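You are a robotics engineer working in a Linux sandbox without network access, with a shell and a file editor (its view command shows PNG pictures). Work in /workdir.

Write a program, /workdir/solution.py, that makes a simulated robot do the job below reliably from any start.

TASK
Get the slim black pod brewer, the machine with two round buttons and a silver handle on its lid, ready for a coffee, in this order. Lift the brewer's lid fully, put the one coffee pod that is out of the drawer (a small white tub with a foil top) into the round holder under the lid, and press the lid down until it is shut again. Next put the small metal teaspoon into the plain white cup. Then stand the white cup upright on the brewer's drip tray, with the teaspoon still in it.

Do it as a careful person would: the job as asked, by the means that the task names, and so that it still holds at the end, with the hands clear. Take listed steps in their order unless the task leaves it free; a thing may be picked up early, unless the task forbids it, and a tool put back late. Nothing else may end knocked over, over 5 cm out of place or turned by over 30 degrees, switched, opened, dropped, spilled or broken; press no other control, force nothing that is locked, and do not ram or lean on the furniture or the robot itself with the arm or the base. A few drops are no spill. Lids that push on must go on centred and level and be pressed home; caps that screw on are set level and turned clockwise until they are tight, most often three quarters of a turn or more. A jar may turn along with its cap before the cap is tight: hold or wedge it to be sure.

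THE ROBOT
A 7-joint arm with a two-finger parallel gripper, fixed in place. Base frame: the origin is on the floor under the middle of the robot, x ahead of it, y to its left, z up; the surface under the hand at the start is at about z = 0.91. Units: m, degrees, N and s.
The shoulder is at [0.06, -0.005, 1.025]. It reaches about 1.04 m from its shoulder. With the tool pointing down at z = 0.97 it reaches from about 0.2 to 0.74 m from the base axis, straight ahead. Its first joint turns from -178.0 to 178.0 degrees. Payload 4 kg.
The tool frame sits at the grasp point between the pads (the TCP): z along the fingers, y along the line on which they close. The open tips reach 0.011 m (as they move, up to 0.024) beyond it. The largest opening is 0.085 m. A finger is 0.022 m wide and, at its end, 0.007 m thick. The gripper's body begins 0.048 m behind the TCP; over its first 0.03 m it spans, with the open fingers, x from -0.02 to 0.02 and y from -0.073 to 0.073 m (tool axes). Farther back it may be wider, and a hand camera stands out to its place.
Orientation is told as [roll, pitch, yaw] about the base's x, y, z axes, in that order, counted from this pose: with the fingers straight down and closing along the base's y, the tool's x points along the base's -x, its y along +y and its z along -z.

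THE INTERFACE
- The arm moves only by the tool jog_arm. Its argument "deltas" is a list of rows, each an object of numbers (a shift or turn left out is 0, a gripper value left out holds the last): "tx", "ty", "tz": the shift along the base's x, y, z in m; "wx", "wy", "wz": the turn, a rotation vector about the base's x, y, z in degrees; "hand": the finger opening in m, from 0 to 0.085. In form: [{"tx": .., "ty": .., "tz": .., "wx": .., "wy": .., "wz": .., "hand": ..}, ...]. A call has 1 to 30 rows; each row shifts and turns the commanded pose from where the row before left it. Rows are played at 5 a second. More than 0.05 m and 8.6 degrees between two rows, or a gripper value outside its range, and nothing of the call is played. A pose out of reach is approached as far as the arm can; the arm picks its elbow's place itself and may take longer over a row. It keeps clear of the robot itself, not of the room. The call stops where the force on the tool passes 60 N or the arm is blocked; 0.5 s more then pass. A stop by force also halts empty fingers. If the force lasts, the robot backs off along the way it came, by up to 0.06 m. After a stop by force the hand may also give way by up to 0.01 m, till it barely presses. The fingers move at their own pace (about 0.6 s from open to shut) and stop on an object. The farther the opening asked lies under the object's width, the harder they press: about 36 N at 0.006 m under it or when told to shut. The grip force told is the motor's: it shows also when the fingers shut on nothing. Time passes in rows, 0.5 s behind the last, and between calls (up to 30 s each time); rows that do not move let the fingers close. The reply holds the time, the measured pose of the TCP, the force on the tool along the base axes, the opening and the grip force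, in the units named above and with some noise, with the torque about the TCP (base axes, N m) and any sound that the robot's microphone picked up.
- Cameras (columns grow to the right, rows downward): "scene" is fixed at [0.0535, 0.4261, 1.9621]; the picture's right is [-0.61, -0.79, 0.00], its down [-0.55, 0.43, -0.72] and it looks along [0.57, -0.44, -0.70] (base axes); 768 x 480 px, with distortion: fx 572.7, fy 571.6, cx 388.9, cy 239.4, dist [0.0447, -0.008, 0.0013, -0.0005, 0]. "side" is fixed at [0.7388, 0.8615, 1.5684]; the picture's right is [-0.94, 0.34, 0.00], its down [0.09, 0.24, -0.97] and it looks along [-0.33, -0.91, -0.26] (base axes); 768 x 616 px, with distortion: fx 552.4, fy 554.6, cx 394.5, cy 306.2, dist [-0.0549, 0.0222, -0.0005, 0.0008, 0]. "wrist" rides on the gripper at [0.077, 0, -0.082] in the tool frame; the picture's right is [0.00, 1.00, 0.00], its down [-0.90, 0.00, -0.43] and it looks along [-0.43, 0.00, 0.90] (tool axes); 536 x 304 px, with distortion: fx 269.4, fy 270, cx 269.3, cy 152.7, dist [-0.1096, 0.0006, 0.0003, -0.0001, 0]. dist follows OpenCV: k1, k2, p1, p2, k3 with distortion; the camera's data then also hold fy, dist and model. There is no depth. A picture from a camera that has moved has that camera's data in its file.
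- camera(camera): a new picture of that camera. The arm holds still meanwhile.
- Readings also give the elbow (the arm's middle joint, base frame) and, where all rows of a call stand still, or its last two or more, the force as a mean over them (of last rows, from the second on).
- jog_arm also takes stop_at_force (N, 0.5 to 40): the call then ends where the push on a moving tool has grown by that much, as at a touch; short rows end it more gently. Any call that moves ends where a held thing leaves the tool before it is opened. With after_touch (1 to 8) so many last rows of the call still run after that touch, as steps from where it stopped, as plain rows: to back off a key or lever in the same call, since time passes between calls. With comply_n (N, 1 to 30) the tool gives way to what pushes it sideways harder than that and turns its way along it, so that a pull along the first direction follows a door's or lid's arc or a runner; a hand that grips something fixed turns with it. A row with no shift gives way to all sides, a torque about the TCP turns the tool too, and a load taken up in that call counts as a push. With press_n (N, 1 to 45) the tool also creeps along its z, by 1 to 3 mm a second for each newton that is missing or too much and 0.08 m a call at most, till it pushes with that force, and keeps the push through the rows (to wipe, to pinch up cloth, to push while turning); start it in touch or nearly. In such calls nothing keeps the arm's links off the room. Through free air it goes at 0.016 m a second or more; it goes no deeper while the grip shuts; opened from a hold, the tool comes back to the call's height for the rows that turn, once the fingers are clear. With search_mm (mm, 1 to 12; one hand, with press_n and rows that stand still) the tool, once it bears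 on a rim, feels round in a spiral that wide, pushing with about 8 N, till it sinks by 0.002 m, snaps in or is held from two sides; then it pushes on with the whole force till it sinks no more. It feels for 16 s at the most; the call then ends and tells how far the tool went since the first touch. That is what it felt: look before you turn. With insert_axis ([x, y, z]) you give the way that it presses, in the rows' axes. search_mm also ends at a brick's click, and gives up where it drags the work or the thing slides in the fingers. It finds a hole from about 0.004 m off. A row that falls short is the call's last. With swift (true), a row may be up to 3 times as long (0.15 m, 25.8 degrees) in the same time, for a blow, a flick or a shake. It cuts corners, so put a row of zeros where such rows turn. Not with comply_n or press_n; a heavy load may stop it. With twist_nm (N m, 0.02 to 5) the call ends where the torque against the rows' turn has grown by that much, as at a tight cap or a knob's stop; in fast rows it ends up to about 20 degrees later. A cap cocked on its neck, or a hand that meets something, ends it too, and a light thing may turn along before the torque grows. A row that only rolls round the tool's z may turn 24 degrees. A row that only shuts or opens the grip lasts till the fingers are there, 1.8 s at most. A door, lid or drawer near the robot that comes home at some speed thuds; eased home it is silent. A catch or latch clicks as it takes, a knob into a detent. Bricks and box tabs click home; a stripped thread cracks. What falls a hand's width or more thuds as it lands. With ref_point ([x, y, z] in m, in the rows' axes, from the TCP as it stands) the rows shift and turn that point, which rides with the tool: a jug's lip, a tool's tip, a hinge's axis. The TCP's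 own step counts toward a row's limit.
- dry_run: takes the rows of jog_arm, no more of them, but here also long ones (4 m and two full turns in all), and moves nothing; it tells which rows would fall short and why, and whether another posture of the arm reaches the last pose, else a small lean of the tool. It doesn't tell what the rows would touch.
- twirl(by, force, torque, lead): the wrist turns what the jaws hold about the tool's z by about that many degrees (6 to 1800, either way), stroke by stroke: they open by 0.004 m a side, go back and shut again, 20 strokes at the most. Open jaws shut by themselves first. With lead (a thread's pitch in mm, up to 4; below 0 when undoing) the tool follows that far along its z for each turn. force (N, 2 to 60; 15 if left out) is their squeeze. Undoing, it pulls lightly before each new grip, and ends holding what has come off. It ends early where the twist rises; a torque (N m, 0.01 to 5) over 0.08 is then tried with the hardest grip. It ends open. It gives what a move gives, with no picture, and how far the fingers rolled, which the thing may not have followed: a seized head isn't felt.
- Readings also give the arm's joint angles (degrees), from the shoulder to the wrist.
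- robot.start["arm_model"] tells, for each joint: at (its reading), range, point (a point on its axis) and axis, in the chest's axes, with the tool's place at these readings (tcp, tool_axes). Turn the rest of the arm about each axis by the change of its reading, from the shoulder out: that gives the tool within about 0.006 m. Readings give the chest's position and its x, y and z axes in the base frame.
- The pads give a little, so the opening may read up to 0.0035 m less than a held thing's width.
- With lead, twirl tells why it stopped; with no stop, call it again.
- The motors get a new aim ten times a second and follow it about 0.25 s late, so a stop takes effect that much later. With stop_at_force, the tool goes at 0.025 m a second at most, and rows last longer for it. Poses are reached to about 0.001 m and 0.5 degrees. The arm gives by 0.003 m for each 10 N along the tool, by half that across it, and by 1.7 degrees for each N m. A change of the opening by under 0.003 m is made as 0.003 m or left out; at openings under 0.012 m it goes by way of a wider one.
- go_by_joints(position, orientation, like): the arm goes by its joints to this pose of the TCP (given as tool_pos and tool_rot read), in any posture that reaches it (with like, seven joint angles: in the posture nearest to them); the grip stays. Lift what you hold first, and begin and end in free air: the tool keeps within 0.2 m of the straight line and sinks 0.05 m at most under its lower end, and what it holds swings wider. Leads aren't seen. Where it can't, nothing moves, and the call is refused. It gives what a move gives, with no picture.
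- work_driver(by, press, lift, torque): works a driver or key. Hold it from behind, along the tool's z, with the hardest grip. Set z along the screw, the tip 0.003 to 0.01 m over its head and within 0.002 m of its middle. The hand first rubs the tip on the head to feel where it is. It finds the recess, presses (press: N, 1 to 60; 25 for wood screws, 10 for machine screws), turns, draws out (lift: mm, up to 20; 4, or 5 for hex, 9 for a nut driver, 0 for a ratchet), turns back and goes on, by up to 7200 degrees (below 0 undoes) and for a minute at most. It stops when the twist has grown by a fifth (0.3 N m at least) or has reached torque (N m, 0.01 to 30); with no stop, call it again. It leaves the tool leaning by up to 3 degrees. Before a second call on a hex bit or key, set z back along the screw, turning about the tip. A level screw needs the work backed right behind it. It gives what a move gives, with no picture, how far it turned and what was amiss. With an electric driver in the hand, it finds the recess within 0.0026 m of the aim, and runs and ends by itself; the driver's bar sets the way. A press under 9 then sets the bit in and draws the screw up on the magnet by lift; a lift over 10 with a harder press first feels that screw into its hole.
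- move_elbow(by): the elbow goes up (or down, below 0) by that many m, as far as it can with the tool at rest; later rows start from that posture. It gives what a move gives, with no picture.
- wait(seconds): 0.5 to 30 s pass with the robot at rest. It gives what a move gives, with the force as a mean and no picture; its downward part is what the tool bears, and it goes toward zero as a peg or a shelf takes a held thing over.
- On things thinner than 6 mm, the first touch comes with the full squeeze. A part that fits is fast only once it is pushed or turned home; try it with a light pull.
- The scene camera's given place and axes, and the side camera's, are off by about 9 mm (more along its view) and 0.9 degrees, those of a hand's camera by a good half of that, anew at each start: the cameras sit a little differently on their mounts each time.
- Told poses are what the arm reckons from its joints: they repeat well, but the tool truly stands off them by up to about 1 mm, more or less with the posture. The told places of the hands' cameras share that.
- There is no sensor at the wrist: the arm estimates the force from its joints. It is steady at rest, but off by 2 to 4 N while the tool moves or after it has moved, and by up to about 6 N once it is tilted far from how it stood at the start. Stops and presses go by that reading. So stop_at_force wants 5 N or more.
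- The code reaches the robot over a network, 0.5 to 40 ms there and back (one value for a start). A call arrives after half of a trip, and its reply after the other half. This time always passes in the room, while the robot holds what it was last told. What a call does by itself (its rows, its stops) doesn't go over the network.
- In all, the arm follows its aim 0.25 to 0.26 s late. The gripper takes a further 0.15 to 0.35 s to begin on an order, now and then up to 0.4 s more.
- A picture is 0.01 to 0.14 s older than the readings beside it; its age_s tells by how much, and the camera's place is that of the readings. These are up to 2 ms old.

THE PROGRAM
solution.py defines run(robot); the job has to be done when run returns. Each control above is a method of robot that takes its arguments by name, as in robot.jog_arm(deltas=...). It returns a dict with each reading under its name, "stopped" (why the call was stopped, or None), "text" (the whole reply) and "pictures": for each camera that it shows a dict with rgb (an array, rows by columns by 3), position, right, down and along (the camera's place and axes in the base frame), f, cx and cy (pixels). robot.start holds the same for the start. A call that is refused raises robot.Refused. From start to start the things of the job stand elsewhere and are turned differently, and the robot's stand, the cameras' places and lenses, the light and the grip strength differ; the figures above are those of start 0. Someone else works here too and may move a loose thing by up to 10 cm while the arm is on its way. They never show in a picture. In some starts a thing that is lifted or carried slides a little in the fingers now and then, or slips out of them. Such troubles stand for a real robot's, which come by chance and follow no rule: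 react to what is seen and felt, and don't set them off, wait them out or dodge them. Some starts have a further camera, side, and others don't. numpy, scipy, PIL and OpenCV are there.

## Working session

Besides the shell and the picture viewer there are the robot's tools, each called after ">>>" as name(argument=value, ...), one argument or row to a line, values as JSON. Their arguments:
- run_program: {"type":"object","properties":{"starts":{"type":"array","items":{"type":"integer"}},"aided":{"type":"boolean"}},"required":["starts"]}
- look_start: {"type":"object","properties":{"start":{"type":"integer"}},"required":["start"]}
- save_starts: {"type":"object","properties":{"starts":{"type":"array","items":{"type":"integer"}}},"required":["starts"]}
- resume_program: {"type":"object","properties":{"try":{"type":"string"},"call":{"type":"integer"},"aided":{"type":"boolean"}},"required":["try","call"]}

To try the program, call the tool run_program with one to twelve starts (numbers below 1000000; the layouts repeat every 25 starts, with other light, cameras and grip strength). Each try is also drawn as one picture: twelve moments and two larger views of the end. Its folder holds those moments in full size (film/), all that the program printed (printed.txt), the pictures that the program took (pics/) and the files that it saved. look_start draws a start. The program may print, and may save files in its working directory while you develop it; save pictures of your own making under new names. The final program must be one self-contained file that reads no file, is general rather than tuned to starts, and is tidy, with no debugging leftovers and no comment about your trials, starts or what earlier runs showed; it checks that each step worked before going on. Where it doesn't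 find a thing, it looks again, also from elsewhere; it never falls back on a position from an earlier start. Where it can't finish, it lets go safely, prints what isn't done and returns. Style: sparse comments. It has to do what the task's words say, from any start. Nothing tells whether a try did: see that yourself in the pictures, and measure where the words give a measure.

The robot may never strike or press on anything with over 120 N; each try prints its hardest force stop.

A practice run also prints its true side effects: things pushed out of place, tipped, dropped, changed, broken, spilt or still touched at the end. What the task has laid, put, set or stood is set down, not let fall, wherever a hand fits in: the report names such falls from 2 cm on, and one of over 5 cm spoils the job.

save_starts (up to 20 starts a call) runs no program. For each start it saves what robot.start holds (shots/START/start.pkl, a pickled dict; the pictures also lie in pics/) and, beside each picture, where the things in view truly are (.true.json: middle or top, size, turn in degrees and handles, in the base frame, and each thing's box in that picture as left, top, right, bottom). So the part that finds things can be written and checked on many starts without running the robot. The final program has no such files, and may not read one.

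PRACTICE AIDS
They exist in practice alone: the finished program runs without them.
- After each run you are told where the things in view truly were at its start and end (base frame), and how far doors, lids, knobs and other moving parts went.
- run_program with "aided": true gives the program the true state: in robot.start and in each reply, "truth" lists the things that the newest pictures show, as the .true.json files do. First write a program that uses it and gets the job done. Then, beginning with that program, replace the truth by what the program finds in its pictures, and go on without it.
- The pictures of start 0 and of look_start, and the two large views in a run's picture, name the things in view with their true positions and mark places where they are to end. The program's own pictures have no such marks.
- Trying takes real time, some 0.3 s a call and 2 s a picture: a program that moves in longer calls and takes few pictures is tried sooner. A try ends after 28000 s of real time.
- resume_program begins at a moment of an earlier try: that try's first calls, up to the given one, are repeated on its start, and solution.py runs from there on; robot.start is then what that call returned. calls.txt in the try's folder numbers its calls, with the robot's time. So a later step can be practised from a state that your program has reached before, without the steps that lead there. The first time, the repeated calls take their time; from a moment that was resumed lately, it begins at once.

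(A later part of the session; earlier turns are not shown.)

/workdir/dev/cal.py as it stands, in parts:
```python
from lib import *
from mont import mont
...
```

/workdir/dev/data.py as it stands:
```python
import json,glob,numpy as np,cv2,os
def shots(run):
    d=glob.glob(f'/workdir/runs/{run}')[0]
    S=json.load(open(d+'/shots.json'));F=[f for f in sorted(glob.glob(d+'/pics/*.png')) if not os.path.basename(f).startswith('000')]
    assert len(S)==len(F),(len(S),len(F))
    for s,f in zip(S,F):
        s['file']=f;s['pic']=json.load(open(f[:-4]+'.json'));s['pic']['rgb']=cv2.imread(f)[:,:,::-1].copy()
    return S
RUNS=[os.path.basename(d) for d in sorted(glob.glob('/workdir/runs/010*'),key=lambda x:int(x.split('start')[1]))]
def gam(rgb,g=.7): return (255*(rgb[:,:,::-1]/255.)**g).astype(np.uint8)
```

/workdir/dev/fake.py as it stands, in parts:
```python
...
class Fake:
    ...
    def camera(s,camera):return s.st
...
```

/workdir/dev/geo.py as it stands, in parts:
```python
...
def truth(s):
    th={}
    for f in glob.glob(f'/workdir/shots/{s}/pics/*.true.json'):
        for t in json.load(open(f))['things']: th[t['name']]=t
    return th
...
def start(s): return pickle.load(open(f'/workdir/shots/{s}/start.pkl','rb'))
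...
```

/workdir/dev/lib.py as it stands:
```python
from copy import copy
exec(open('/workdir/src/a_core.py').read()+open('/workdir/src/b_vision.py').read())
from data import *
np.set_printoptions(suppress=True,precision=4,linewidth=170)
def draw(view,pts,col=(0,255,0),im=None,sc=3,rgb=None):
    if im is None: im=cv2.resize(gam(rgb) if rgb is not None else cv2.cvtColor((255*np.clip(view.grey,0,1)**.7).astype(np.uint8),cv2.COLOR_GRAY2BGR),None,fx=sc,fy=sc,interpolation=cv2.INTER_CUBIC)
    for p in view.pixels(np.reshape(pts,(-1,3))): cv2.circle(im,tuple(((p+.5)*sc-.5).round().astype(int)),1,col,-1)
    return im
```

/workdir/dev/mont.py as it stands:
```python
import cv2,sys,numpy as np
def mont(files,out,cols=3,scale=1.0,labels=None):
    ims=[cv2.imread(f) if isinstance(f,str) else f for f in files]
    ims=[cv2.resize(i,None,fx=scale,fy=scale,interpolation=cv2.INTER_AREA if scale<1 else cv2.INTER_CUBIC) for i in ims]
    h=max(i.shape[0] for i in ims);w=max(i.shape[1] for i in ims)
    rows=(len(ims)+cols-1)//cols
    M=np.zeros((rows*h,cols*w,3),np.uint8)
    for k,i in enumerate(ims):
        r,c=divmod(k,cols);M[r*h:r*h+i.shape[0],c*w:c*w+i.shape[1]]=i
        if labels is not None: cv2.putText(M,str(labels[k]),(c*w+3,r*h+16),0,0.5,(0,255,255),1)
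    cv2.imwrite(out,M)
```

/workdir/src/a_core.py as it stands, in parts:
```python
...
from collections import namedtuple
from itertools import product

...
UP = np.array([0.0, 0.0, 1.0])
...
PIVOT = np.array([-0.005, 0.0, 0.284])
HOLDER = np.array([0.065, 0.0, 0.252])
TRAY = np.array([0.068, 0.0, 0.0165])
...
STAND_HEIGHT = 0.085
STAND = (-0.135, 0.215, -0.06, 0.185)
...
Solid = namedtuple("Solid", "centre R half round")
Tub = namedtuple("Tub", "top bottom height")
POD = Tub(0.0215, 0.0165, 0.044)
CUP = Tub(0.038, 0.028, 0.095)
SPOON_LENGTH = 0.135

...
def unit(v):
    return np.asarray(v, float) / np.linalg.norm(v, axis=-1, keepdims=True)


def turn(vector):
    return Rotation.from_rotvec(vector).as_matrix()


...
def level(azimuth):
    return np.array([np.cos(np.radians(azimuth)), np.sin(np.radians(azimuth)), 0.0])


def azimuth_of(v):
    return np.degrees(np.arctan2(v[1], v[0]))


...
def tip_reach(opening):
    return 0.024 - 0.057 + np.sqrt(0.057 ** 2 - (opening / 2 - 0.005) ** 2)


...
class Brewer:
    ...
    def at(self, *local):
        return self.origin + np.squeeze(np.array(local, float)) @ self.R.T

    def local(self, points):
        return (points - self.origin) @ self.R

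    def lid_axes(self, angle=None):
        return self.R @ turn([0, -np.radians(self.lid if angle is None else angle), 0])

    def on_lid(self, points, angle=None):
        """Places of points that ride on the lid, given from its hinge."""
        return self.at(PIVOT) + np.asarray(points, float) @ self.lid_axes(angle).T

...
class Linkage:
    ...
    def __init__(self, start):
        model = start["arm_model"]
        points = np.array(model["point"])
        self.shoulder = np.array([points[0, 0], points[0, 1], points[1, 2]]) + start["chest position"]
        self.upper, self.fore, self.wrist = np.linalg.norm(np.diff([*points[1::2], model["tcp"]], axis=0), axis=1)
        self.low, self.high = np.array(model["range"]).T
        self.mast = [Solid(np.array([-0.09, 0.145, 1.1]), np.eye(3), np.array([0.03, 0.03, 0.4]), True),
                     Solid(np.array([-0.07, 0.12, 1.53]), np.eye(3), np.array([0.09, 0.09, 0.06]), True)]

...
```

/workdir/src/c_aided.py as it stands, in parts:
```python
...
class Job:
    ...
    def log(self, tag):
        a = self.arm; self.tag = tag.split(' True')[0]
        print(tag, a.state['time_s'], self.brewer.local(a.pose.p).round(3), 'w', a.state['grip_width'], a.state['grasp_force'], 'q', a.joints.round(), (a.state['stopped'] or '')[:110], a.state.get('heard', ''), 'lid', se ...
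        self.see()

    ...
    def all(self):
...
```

View /workdir/v/a.png

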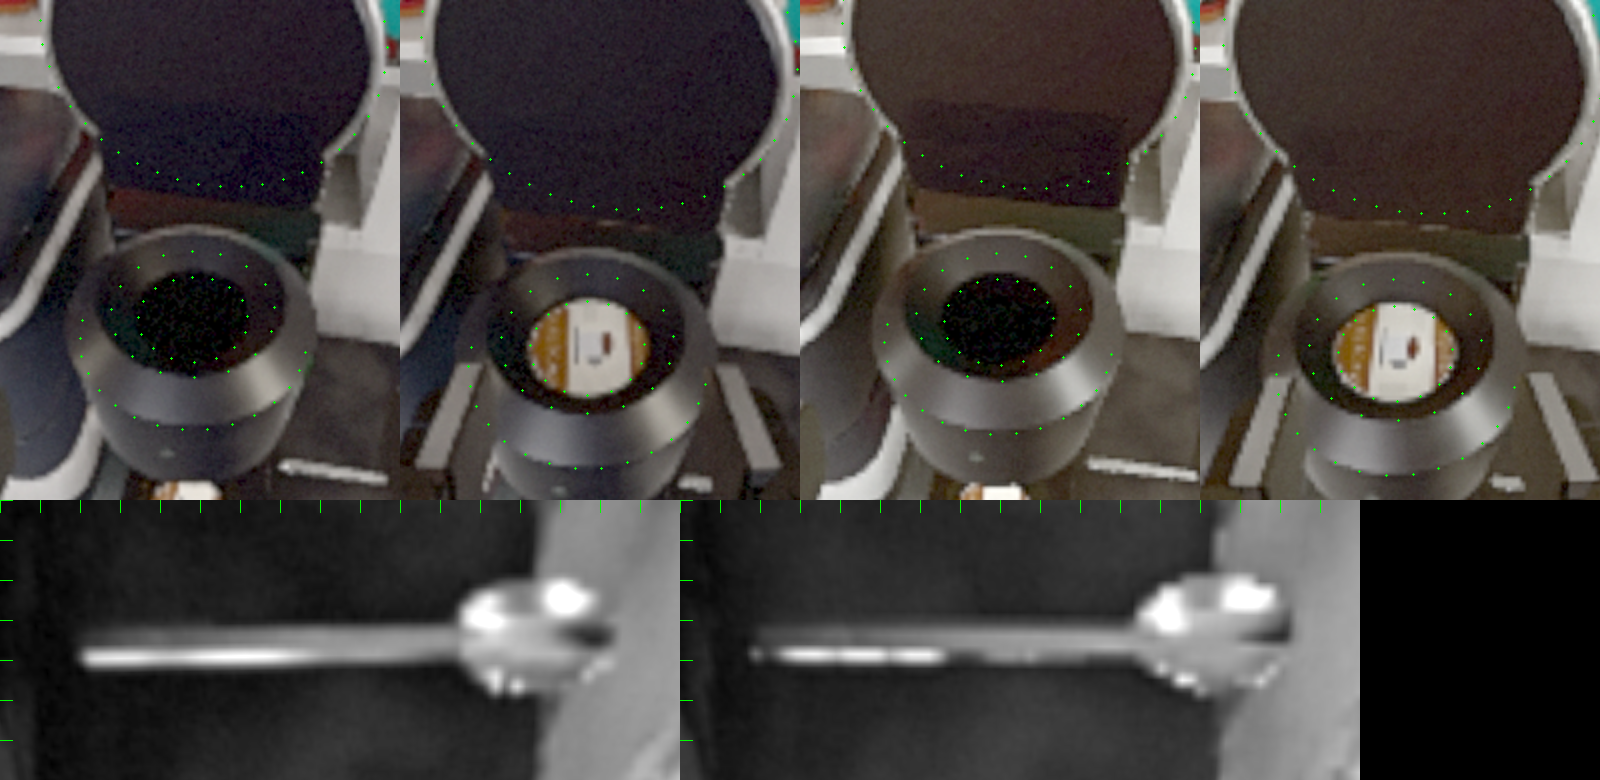

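```bash
cd /workdir; cp -r src src_old; cp dev/lib.py dev/lib_old.py; sed -i 's#/workdir/src/#/workdir/src_old/#g' dev/lib_old.py; sed -i 's/^from lib import/from lib_old import/' dev/cal.py; cd src; python3 - <<'E'
s=open('a_core.py').read()
s=s.replace('''Tub = namedtuple("Tub", "top bottom height")
POD = Tub(0.0215, 0.0165, 0.044)
CUP = Tub(0.038, 0.028, 0.095)
''','''Shape = namedtuple("Shape", "name rim shoulder foot height")
Tub = namedtuple("Tub", "shape top axis")
Spoon = namedtuple("Spoon", "end along")
POD = Shape("pod", 0.0254, 0.0231, 0.0179, 0.0433)
CUP = Shape("cup", 0.038, 0.038, 0.0296, 0.095)
''').replace("from itertools import product","from copy import copy\nfrom itertools import combinations, product")
s=s.replace('''    def lid_axes(self''','''    def moved(self, by):
        """The brewer shifted by x, y and z, turned, and with its lid lifted further."""
        return Brewer(self.origin + by[:3], self.facing + by[3], self.lid + by[4])

    def ground(self, x, y):
        """Points of the tray, the stand or the cart at these places."""
        on_stand = (x > STAND[0]) & (x < STAND[1]) & (y > STAND[2]) & (y < STAND[3])
        on_tray = (abs(x) < 0.125) & (abs(y) < 0.056)
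        return self.at(np.stack([x, y, np.where(on_tray, TRAY[2], np.where(on_stand, 0, -STAND_HEIGHT))], -1))

    def lid_axes(self''')
s=s.replace("return self.origin + np.squeeze(np.array(local, float)) @ self.R.T","return self.origin + np.array(local if len(local) == 3 else local[0], float) @ self.R.T")
open('a_core.py','w').write(s)
E
cat > b_vision.py <<'E'
class View:
    """One picture, with the geometry of its camera."""

    def __init__(self, picture):
        self.axes = np.array([picture["right"], picture["down"], picture["along"]], float)
        self.place = np.array(picture["position"], float)
        self.focal = np.array([picture["f"], picture.get("fy", picture["f"])])
        self.centre = np.array([picture["cx"], picture["cy"]])
        self.dist = picture.get("dist", [0.0] * 5)
        grey = np.asarray(picture["rgb"]).max(2).astype(np.float32)
        self.grey = grey / max(float(np.percentile(grey, 97)), 60.0)
        self.hidden = np.zeros(grey.shape, np.uint8)
        self.blurred = {}

    def remounted(self, error):
        """The same picture, its camera shifted and turned on its mount."""
        view = copy(self)
        view.place = self.place + error[:3] @ self.axes
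        view.axes = turn(-error[3:]) @ self.axes
        return view

    def without(self, *shapes):
        """The same picture with the outlines of these sets of points blanked out."""
        view = copy(self)
        view.hidden, view.blurred = self.hidden.copy(), {}
        for points in shapes:
            points = points[(points - self.place) @ self.axes[2] > 0.01]
            if len(points) > 2:
                cv2.fillConvexPoly(view.hidden, cv2.convexHull(self.pixels(points).round().astype(np.int32)), 1)
        return view

    def pixels(self, points):
        p = (points - self.place) @ self.axes.T
        depth = np.maximum(p[..., 2], 1e-3)
        x, y = np.clip(p[..., 0] / depth, -9, 9), np.clip(p[..., 1] / depth, -9, 9)
        k1, k2, p1, p2, k3 = self.dist
        r = np.minimum(x * x + y * y, 2.0)
        gain = 1 + r * (k1 + r * (k2 + r * k3)) + 2 * p1 * y + 2 * p2 * x
        pixels = np.stack([x * gain + p2 * r, y * gain + p1 * r], -1) * self.focal + self.centre
        return np.where(p[..., 2:] > 0.01, pixels, -99.0)

    def read(self, pixels, blur=0.7):
        """Brightness at these pixels; NaN where they are hidden or outside the picture."""
        if blur not in self.blurred:
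            self.blurred[blur] = np.where(self.hidden, np.nan, cv2.GaussianBlur(self.grey, (0, 0), blur))
        return ndimage.map_coordinates(self.blurred[blur], [pixels[..., 1], pixels[..., 0]], order=1, cval=np.nan)

    def at(self, points):
        return self.read(self.pixels(points))

    def span(self, length, point):
        return self.focal[0] * length / np.linalg.norm(point - self.place)

    def trace(self, edges):
        """Pixels of edges, and unit steps across them toward their dark side."""
        at, dark, along = self.pixels(edges)
        across = (along - at)[..., ::-1] * [1, -1]
        across *= np.sign((across * (dark - at)).sum(-1, keepdims=True))
        return at, across / (np.linalg.norm(across, axis=-1, keepdims=True) + 1e-9)

    def drop(self, at, across, width):
        return self.read(at - width * across, 0.6 * width) - self.read(at + width * across, 0.6 * width)

    def match(self, edges, width=1.5):
        """From -1 to 1, how well the picture shows each of these edge points."""
        drop = self.drop(*self.trace(edges), width)
        return drop / (abs(drop) + 0.1)


def average(values, least=0.6):
    """The mean along the last axis; unseen values count as zero only where under this share was seen."""
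    return np.nansum(values, -1) / np.maximum(np.isfinite(values).sum(-1), least * values.shape[-1])


def grid(*axes):
    return np.stack(np.meshgrid(*axes, indexing="ij"), -1).reshape(-1, len(axes))


def settle(model, guess, spread, reaches=(5, 4, 3, 2)):
    """Parameters at which the (view, edges) pairs of a model lie on the edges in their pictures."""
    x = guess = np.array(guess, float)
    for reach in reaches:
        marks = []
        for view, edges in model(x):
            at, across = view.trace(edges)
            steps = np.linspace(-reach, reach, 10 * reach + 1)
            drops = np.nan_to_num(view.drop(at + steps[:, None, None] * across, across, 1.2))
            best = drops.argmax(0)
            sure = (drops.max(0) > 0.04) & (abs(steps[best]) < reach)
            marks.append((at + steps[best, None] * across, across * sure[:, None]))

        def misfit(trial):
            gaps = [((view.pixels(edges[0]) - at) * across).sum(1)
                    for (view, edges), (at, across) in zip(model(trial), marks)]
            return np.concatenate(gaps + [(trial - guess) / spread])

        x = optimize.least_squares(misfit, x, x_scale=spread, loss="soft_l1", f_scale=0.7, max_nfev=6).x
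    return x


def edges_of(points, dark, along):
    """Edge points, each with a neighbour on its dark side and one along the edge."""
    return np.stack([points, points + 0.001 * dark, points + 0.001 * along])


def segment(a, b, dark, n):
    return edges_of(np.linspace(a, b, n + 2)[1:-1], np.array(dark), unit(np.subtract(b, a)))


def arc(centre, radius, first, last, n, outward=1, upward=0):
    angles = np.radians(np.linspace(first, last, 2 * n + 1)[1::2])
    radial = np.column_stack([np.cos(angles), np.sin(angles), 0 * angles])
    return edges_of(centre + radius * radial, outward * radial + upward * UP, np.cross(UP, radial))


def pad_edges(opening):
    """Outlines of the grey finger plates that face the hand camera, in tool axes."""
    edges, x = [], 0.0117
    tip = tip_reach(opening) - 0.0051 + 0.014 * opening
    for side in (-1, 1):
        inner, outer, back = side * (opening / 2 + 0.0008), side * (opening / 2 + 0.0058), tip - 0.0337
        edges += [segment((x, inner, back), (x, inner, tip), (0, -side, 0), 8 if opening > 0.01 else 0),
                  segment((x, outer, back), (x, outer, tip), (0, side, 0), 8),
                  segment((x, inner, tip), (x, outer, tip), (0, 0, 1), 4),
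                  segment((x, inner, back), (x, outer, back), (0, 0, -1), 4)]
    return np.concatenate(edges, 1)


def finger_shapes(tool, opening):
    tip, half = tip_reach(opening), opening / 2
    boxes = [box for side in (-1, 1) for box in (
        grid((-0.012, 0.013), side * np.array([half - 0.001, half + 0.009]), (tip - 0.04, tip - 0.002)),
        grid((-0.012, 0.013), side * np.array([half, half + 0.018]), (tip - 0.05, tip - 0.022)),
        grid((-0.016, 0.018), side * np.array([half, half + 0.035]), (-0.07, tip - 0.04)))]
    return [tool.p + box @ tool.R.T for box in boxes]


def solid_shape(solid):
    rim = arc(0, 1, 0, 360, 16)[0] if solid.round else grid((-1, 1), (-1, 1), (0,))
    return solid.centre + np.vstack([rim + UP, rim - UP]) * solid.half @ solid.R.T


BUTTONS = np.array([[0.0748, -0.022, -0.0015], [0.0748, 0.022, -0.0015]])
LID_TOP = np.concatenate([arc(BUTTONS[0], 0.0107, 0, 360, 14), arc(BUTTONS[1], 0.0107, 0, 360, 14),
                          segment((0.1505, -0.022, -0.02), (0.1505, 0.022, -0.02), (-1, 0, 0), 10),
                          segment((0.137, -0.0252, -0.022), (0.15, -0.0252, -0.022), (0, -1, 0), 4),
                          segment((0.137, 0.0252, -0.022), (0.15, 0.0252, -0.022), (0, 1, 0), 4)], 1)
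LID_UNDER = arc(np.array([0.07, 0, -0.032]), 0.0555, -120, 120, 32, -1)
FUNNEL = arc(HOLDER + 0.002 * UP, 0.039, -70, 70, 16, -1)


def brewer_edges(brewer, view):
    """The edges of the lid and the holder that face this camera."""
    facing = brewer.lid_axes()[:, 2] @ unit(view.place - brewer.on_lid(BUTTONS[0]))
    parts = [brewer.on_lid(LID_TOP)] if facing > 0 else [brewer.on_lid(LID_UNDER), brewer.at(FUNNEL)]
    return np.concatenate(parts, 1)


def brewer_fit(brewer, view):
    return average(view.match(brewer_edges(brewer, view)))


def refit_brewer(brewer, view, spread):
    """The brewer moved onto its picture, within this spread of x, y, z, turn and lid angle."""
    tab = brewer.on_lid(BUTTONS[0])
    edges = brewer_edges(brewer, view)
    rides = np.arange(edges.shape[1]) < (LID_UNDER if edges.shape == FUNNEL_AND_LID else LID_TOP).shape[1]
    return brewer


def spot_brewer(view, floor):
    """The shut brewer, known by two bright rings on a black lid with a silver tab before them; or None."""
    cell = 0.002
    xs, ys = np.arange(-0.1, 1.1, cell), np.arange(-0.9, 0.9, cell)
    plane = grid(xs, ys, [floor + PIVOT[2] + BUTTONS[0, 2]]).reshape(len(xs), len(ys), 3)
    top = np.log(np.nan_to_num(view.at(plane), nan=1) + 0.05).astype(np.float32)
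    radius = cell * np.hypot(*np.mgrid[-13:14, -13:14])
    disc = (radius < 0.011).astype(np.float32)
    around = cv2.dilate(cv2.blur(top, (3, 3)), ((radius > 0.017) & (radius < 0.026)).astype(np.uint8))
    inside = cv2.filter2D(top, -1, disc / disc.sum())
    rings = np.argwhere((inside == ndimage.maximum_filter(inside, 9)) & (inside > around) & (around < np.log(0.5)))
    best = (0.2, None)
    for a, b in combinations(plane[tuple(rings.T)], 2):
        if abs(np.linalg.norm(b - a) - 0.044) < 0.009:
            for facing in azimuth_of(b - a) + np.array([90, -90]):
                guess = Brewer((a + b) / 2 - turn(UP * np.radians(facing)) @ (PIVOT + BUTTONS.mean(0)), facing)
                brewer = refit_brewer(guess, view, (0.02, 0.02, 0.02, 6, 0.001), (3, 2))
                fit = view.match(brewer.on_lid(LID_TOP))
                score = min(average(fit[:14]), average(fit[14:28]), average(fit[28:]))
                best = max(best, (score, brewer), key=lambda pair: pair[0])
    return best[1]
E
python3 - <<'E'
s=open('b_vision.py').read()
a=s.index("def brewer_edges");b=s.index("def spot_brewer")
s=s[:a]+'''def sees_lid_top(brewer, view):
    return brewer.lid_axes()[:, 2] @ (view.place - brewer.on_lid(BUTTONS[0])) > 0


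def brewer_edges(brewer, top):
    return brewer.on_lid(LID_TOP) if top else np.concatenate([brewer.on_lid(LID_UNDER), brewer.at(FUNNEL)], 1)


def brewer_fit(brewer, view, width=1.5):
    return average(view.match(brewer_edges(brewer, sees_lid_top(brewer, view)), width))


def refit_brewer(brewer, view, spread, reaches=(5, 4, 3, 2)):
    """The brewer moved onto its picture, within this spread of x, y, z, turn and lid angle."""
    top = sees_lid_top(brewer, view)
    return brewer.moved(settle(lambda x: [(view, brewer_edges(brewer.moved(x), top))], np.zeros(5), spread, reaches))


'''+s[b:]+'''

def pad_shift(shots):
    """Roughly how far the hand camera is off its told place, from (view, tool pose, opening) shots of the fingers."""
    shifts = grid(*[np.arange(-0.012, 0.0121, 0.0012)] * 2, np.arange(-0.021, 0.0211, 0.003))
    fits = [view.match((tool.p + pad_edges(opening) @ tool.R.T)[:, None] - (shifts @ view.axes)[:, None], 2.5)
            for view, tool, opening in shots]
    return np.append(shifts[average(np.hstack(fits)).argmax()], np.zeros(3))


def calibrate(shots, mount, brewer):
    """The hand camera's error on its mount and the brewer's place, fitted together to these shots."""
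    clear = [view.without(*finger_shapes(tool, opening)) for view, tool, opening in shots]
    pads = [(view, tool.p + pad_edges(opening) @ tool.R.T) for view, tool, opening in shots]

    def model(x):
        lid = brewer.moved(np.append(x[6:], 0)).on_lid(LID_TOP)
        return [(view.remounted(x[:6]), edges) for view, edges in pads + [(view, lid) for view in clear]]

    x = settle(model, np.append(mount, np.zeros(4)), [0.005] * 3 + [0.008] * 3 + [0.01] * 3 + [3], (6, 5, 4, 3, 2))
    return x[:6], brewer.moved(np.append(x[6:], 0))


def tub_edges(tub, eye):
    """The outline of a tub, or of many at once, as seen from this place."""
    shape, top, axis = tub.shape, tub.top[..., None, :], tub.axis[..., None, :]
    taper = (shape.shoulder - shape.foot) / shape.height
    sight = eye - top + axis * shape.height / 2
    above = (sight * axis).sum(-1, keepdims=True)
    distance = np.linalg.norm(sight - above * axis, axis=-1, keepdims=True) + 1e-9
    near = (sight - above * axis) / distance
    side = np.cross(axis, near)
    graze = np.arccos(np.clip(((shape.shoulder + shape.foot) / 2 + above * taper) / distance, -0.9, 0.9))
    flip = np.pi * (above < 0)

    def ring(angle, depth, radius):
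        radial = near * np.cos(angle) + side * np.sin(angle)
        return top - depth * axis + radius * radial, radial

    rim = ring(np.pi + flip + np.radians(np.linspace(-90, 90, 13))[:, None], 0, shape.rim)
    foot = ring(flip + np.radians(np.linspace(-65, 65, 7))[:, None], shape.height, shape.foot)
    depth = shape.height * np.tile(np.linspace(0.35, 0.85, 5), 2)[:, None]
    walls = ring(graze * np.repeat([-1, 1], 5)[:, None], depth, shape.shoulder - taper * depth)
    return np.concatenate([edges_of(*rim, np.cross(axis, rim[1])), edges_of(*foot, np.cross(axis, foot[1])),
                           edges_of(*walls, axis + taper * walls[1])], -2)


def tub_fit(tub, view, width=1.5):
    """How well the picture shows a tub that is white inside its outline and darker around it."""
    edges = tub_edges(tub, view.place)
    inside = view.at(0.75 * edges[0] + 0.25 * edges[0].mean(-2, keepdims=True))
    return average(view.match(edges, width) - np.clip(1.5 - 4 * inside, 0, 1), 0.7)


def tub_solid(tub, margin=0.0):
    radius = tub.shape.rim + margin
    return Solid(tub.top - tub.axis * tub.shape.height / 2, axes_along(tub.axis),
                 np.array([radius, radius, tub.shape.height / 2 + margin]), True)


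def axes_along(z, x=UP):
    """Axes with this z and their x toward this direction, as far as it can be."""
    y = np.cross(z, x)
    y = unit(y if np.linalg.norm(y) > 0.01 else np.cross(z, [1, 0, 0]))
    return np.column_stack([np.cross(y, z), y, z])


def tubs_on(shape, ground, lying):
    if not lying:
        return Tub(shape, ground + shape.height * UP, UP + 0 * ground)
    slope = (shape.shoulder - shape.foot) / shape.height
    axes = np.array([unit(level(a) + slope * UP) for a in range(0, 360, 20)])
    middles = ground + UP * (shape.shoulder + shape.foot) / 2
    tops = (middles[:, None] + axes * shape.height / 2).reshape(-1, 3)
    return Tub(shape, tops, np.tile(axes, (len(ground), 1)))


def refit_tub(tub, view, spread, reaches=(6, 4, 3, 2)):
    """The tub moved onto its picture, within this spread of its shift and its turn about its middle."""
    def moved(x):
        axis = turn(x[3:]) @ tub.axis
        return Tub(tub.shape, tub.top + x[:3] + (axis - tub.axis) * tub.shape.height / 2, axis)

    return moved(settle(lambda x: [(view, tub_edges(moved(x), view.place))], np.zeros(6), spread, reaches))


def spot_tub(view, trials, step):
    """Of these trial tubs, this far apart, the one that the picture shows best, with its fit."""
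    width = int(np.clip(view.span(0.8 * step, trials.top.mean(0)), 2, 7))
    fits = np.concatenate([tub_fit(Tub(trials.shape, trials.top[k:k + 5000], trials.axis[k:k + 5000]), view, width)
                           for k in range(0, len(trials.top), 5000)])
    tub = Tub(trials.shape, trials.top[fits.argmax()], trials.axis[fits.argmax()])
    free = 0.003 if tub.axis[2] > 0.999 else 0.15
    tub = refit_tub(tub, view, [0.01, 0.01, 0.0005 + 0.02 * free, free, free, free])
    return tub_fit(tub, view), tub


def spot_spoon(views, brewer, height, ranges):
    """The best likeness of a spoon that lies at this height within these ranges, with its fit."""
    cell = 0.0015
    middle = np.array([ranges[0] + ranges[1], ranges[2] + ranges[3], 2 * height]) / 2
    reach = np.hypot(ranges[1] - ranges[0], ranges[3] - ranges[2]) / 2 + 0.08
    steps = np.arange(-reach, reach, cell)
    plane = grid(steps, steps, [0]).reshape(len(steps), len(steps), 3)

    def ahead(image, distance, axis=0):
        return np.roll(image, -round(distance / cell), axis)

    def stretch(image, first, last):
        """Means over this stretch of the spoon's length, by the place of its middle."""
        n = round((last - first) / cell)
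        total, seen = (cv2.blur(part.astype(np.float32), (1, n)) for part in (np.nan_to_num(image), np.isfinite(image)))
        return ahead(total / np.maximum(seen, 0.7), (first + last - SPOON_LENGTH) / 2)

    def likeness(azimuth):
        points = middle + plane @ turn(UP * np.radians(azimuth)).T
        lines, bowls = [], []
        for view in views:
            top = view.at(brewer.at(points))
            flanks = [np.fmax(ahead(top, d, 1), ahead(top, -d, 1)) for d in (0.009, 0.02)]
            rise = np.max([ahead(top, d, 1) * (1 - 30 * abs(d)) for d in cell * np.arange(-3, 4)], 0) - flanks[0]
            lines.append(np.clip(rise / 0.15, 0, 1) * (0.7 + 0.3 * np.clip((top - flanks[0]) / 0.15, 0, 1)))
            bowls.append(np.clip((np.minimum(ahead(top, 0.0075, 1), ahead(top, -0.0075, 1)) - 0.15) / 0.25, 0, 1))
        line, bowl = (np.nansum(m, 0) / np.where(np.isnan(m).all(0), np.nan, np.isfinite(m).sum(0))
                      for m in map(np.array, (lines, bowls)))
        handle = np.minimum(stretch(line, 0, 0.047), stretch(line, 0.047, 0.094))
        fit = (0.3 * handle + 0.35 * stretch(line, 0, 0.094) + 0.35 * np.minimum(stretch(bowl, 0.1, 0.12), 2 * handle)
               - 0.12 * stretch(line, -0.015, 0) - 0.15 * stretch(bowl, 0.08, 0.094))
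        x, y = points[..., 0], points[..., 1]
        fit[(x < ranges[0]) | (x > ranges[1]) | (y < ranges[2]) | (y > ranges[3])] = -1
        return fit.max(), azimuth, tuple(points.reshape(-1, 3)[fit.argmax()])

    rough = max(map(likeness, range(0, 360, 5)))[1]
    fit, azimuth, centre = max(map(likeness, range(rough - 4, rough + 5)))
    along = level(brewer.facing + azimuth)
    return fit, Spoon(brewer.at(centre) - along * SPOON_LENGTH / 2, along)
'''
open('b_vision.py','w').write(s)
E
cd ../dev; cat > t2.py <<'E'
from lib import *
from geo import start,truth
import time
for s in range(40):
    st=start(s);t=truth(s)['pod brewer'];o=[]
    for c in('scene','side'):
        if c not in st['pictures']:continue
        t0=time.time();v=View(st['pictures'][c]);b=spot_brewer(v,1.005)
        o.append(c+(' none' if b is None else ' %s %.0f %.2f %.1fs'%(((b.origin-[*t['centre'][:2],1.005])*1000).round(),(b.facing-t['yaw']+90+180)%360-180,brewer_fit(b,v),time.time()-t0)))
    print(s,*o)
E
python3 t2.py
```

```text
0 scene [  4.   3. -29.] 1 0.60 0.2s side [-5. -8. -9.] -1 0.67 0.2s
1 scene [ 12.   2. -16.] 0 0.63 0.2s side none
2 scene [  1.  -4. -18.] -0 0.63 0.2s side [ 10.  -6. -12.] -0 0.57 0.2s
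3 scene [ -5. -12. -10.] -1 0.63 0.2s side [13. 16. -3.] 1 0.49 0.2s
4 scene [  0. -11. -12.] -1 0.59 0.2s side none
5 scene [ 10.  10. -11.] 1 0.62 0.2s side [ 28. -41. -10.] -1 0.64 0.2s
6 scene [ 25. -21. -32.] 1 0.57 0.2s side [  5. -22. -16.] -2 0.57 0.2s
7 scene [ -7. -25. -11.] 0 0.63 0.2s side none
8 scene [ 3. -3.  1.] -0 0.61 0.2s side [ 14. -39. -18.] -1 0.54 0.2s
9 scene [  9.  -3. -20.] -2 0.47 0.2s side none
10 scene [  8. -19.  -2.] -0 0.60 0.2s side [  0. -19.  -6.] -0 0.64 0.2s
11 scene [  7.   5. -14.] 0 0.63 0.2s side [11. -7.  4.] -1 0.57 0.2s
12 scene [ 14. -21. -17.] -0 0.64 0.2s side none
13 scene [  3. -22. -14.] 0 0.62 0.2s side [  3. -34. -29.] -2 0.56 0.2s
14 scene [ 12.  -4. -17.] -0 0.61 0.2s side [16.  2. -4.] 2 0.58 0.2s
15 scene [-19. -44. -15.] -1 0.55 0.2s side [  2.  -8. -19.] 3 0.52 0.2s
16 scene [  9. -24.  -5.] 1 0.61 0.2s side [2. 1. 8.] -2 0.45 0.2s
17 scene none side none
18 scene [5. 4. 1.] -1 0.60 0.2s side [  2. -26.  -4.] 0 0.65 0.2s
19 scene [  2.   1. -29.] -0 0.62 0.2s side [  0. -14.  -8.] -1 0.58 0.2s
20 scene [ 21.  13. -16.] 1 0.61 0.2s side [ 10. -21.  -7.] 2 0.68 0.2s
21 scene [ 26. -31. -12.] -2 0.49 0.2s side none
22 scene [ 13. -16. -27.] -3 0.57 0.2s side [12. -7. -0.] -1 0.65 0.2s
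23 scene none side [  0.  -4. -10.] 0 0.56 0.2s
24 scene [ 14. -16.  -1.] -2 0.55 0.2s side [  7. -16.   1.] -2 0.66 0.2s
25 scene [  6.  -6. -16.] 0 0.62 0.2s side [ -6. -27.  -7.] -1 0.54 0.2s
26 scene none side [  6. -35. -17.] -1 0.56 0.2s
27 scene [22. -9. -3.] -0 0.62 0.2s side [ 13. -32. -11.] 0 0.68 0.2s
28 scene [ 12. -12. -22.] 0 0.54 0.2s side [ -6. -26.  -2.] -1 0.51 0.2s
29 scene [18. 15. -3.] 1 0.60 0.2s side [ -8. -23.   3.] -2 0.54 0.2s
30 scene [  1. -12. -25.] -1 0.52 0.2s side none
31 scene [  4. -29.  10.] -1 0.65 0.2s side [ 1. 28.  8.] 1 0.51 0.2s
32 scene [ 12.  -2. -25.] -1 0.62 0.2s side [ -2. -14.  -7.] 1 0.62 0.2s
33 scene [ -3. -20. -15.] -0 0.44 0.2s side [ 22. -14. -10.] 1 0.62 0.2s
34 scene [ 14.  14. -20.] 0 0.65 0.2s side none
35 scene [ 18. -17. -17.] 1 0.63 0.2s side [  6. -29.  -9.] -1 0.54 0.2s
36 scene [ 25. -15.  -1.] -1 0.50 0.2s side none
37 scene [ 5. -3.  1.] -0 0.64 0.2s side [ -7. -29. -11.] -0 0.66 0.2s
38 scene [20. -6. -8.] 1 0.64 0.2s side [ -5. -31.  -3.] -1 0.57 0.2s
39 scene [12. 15.  5.] 1 0.60 0.2s side none
```

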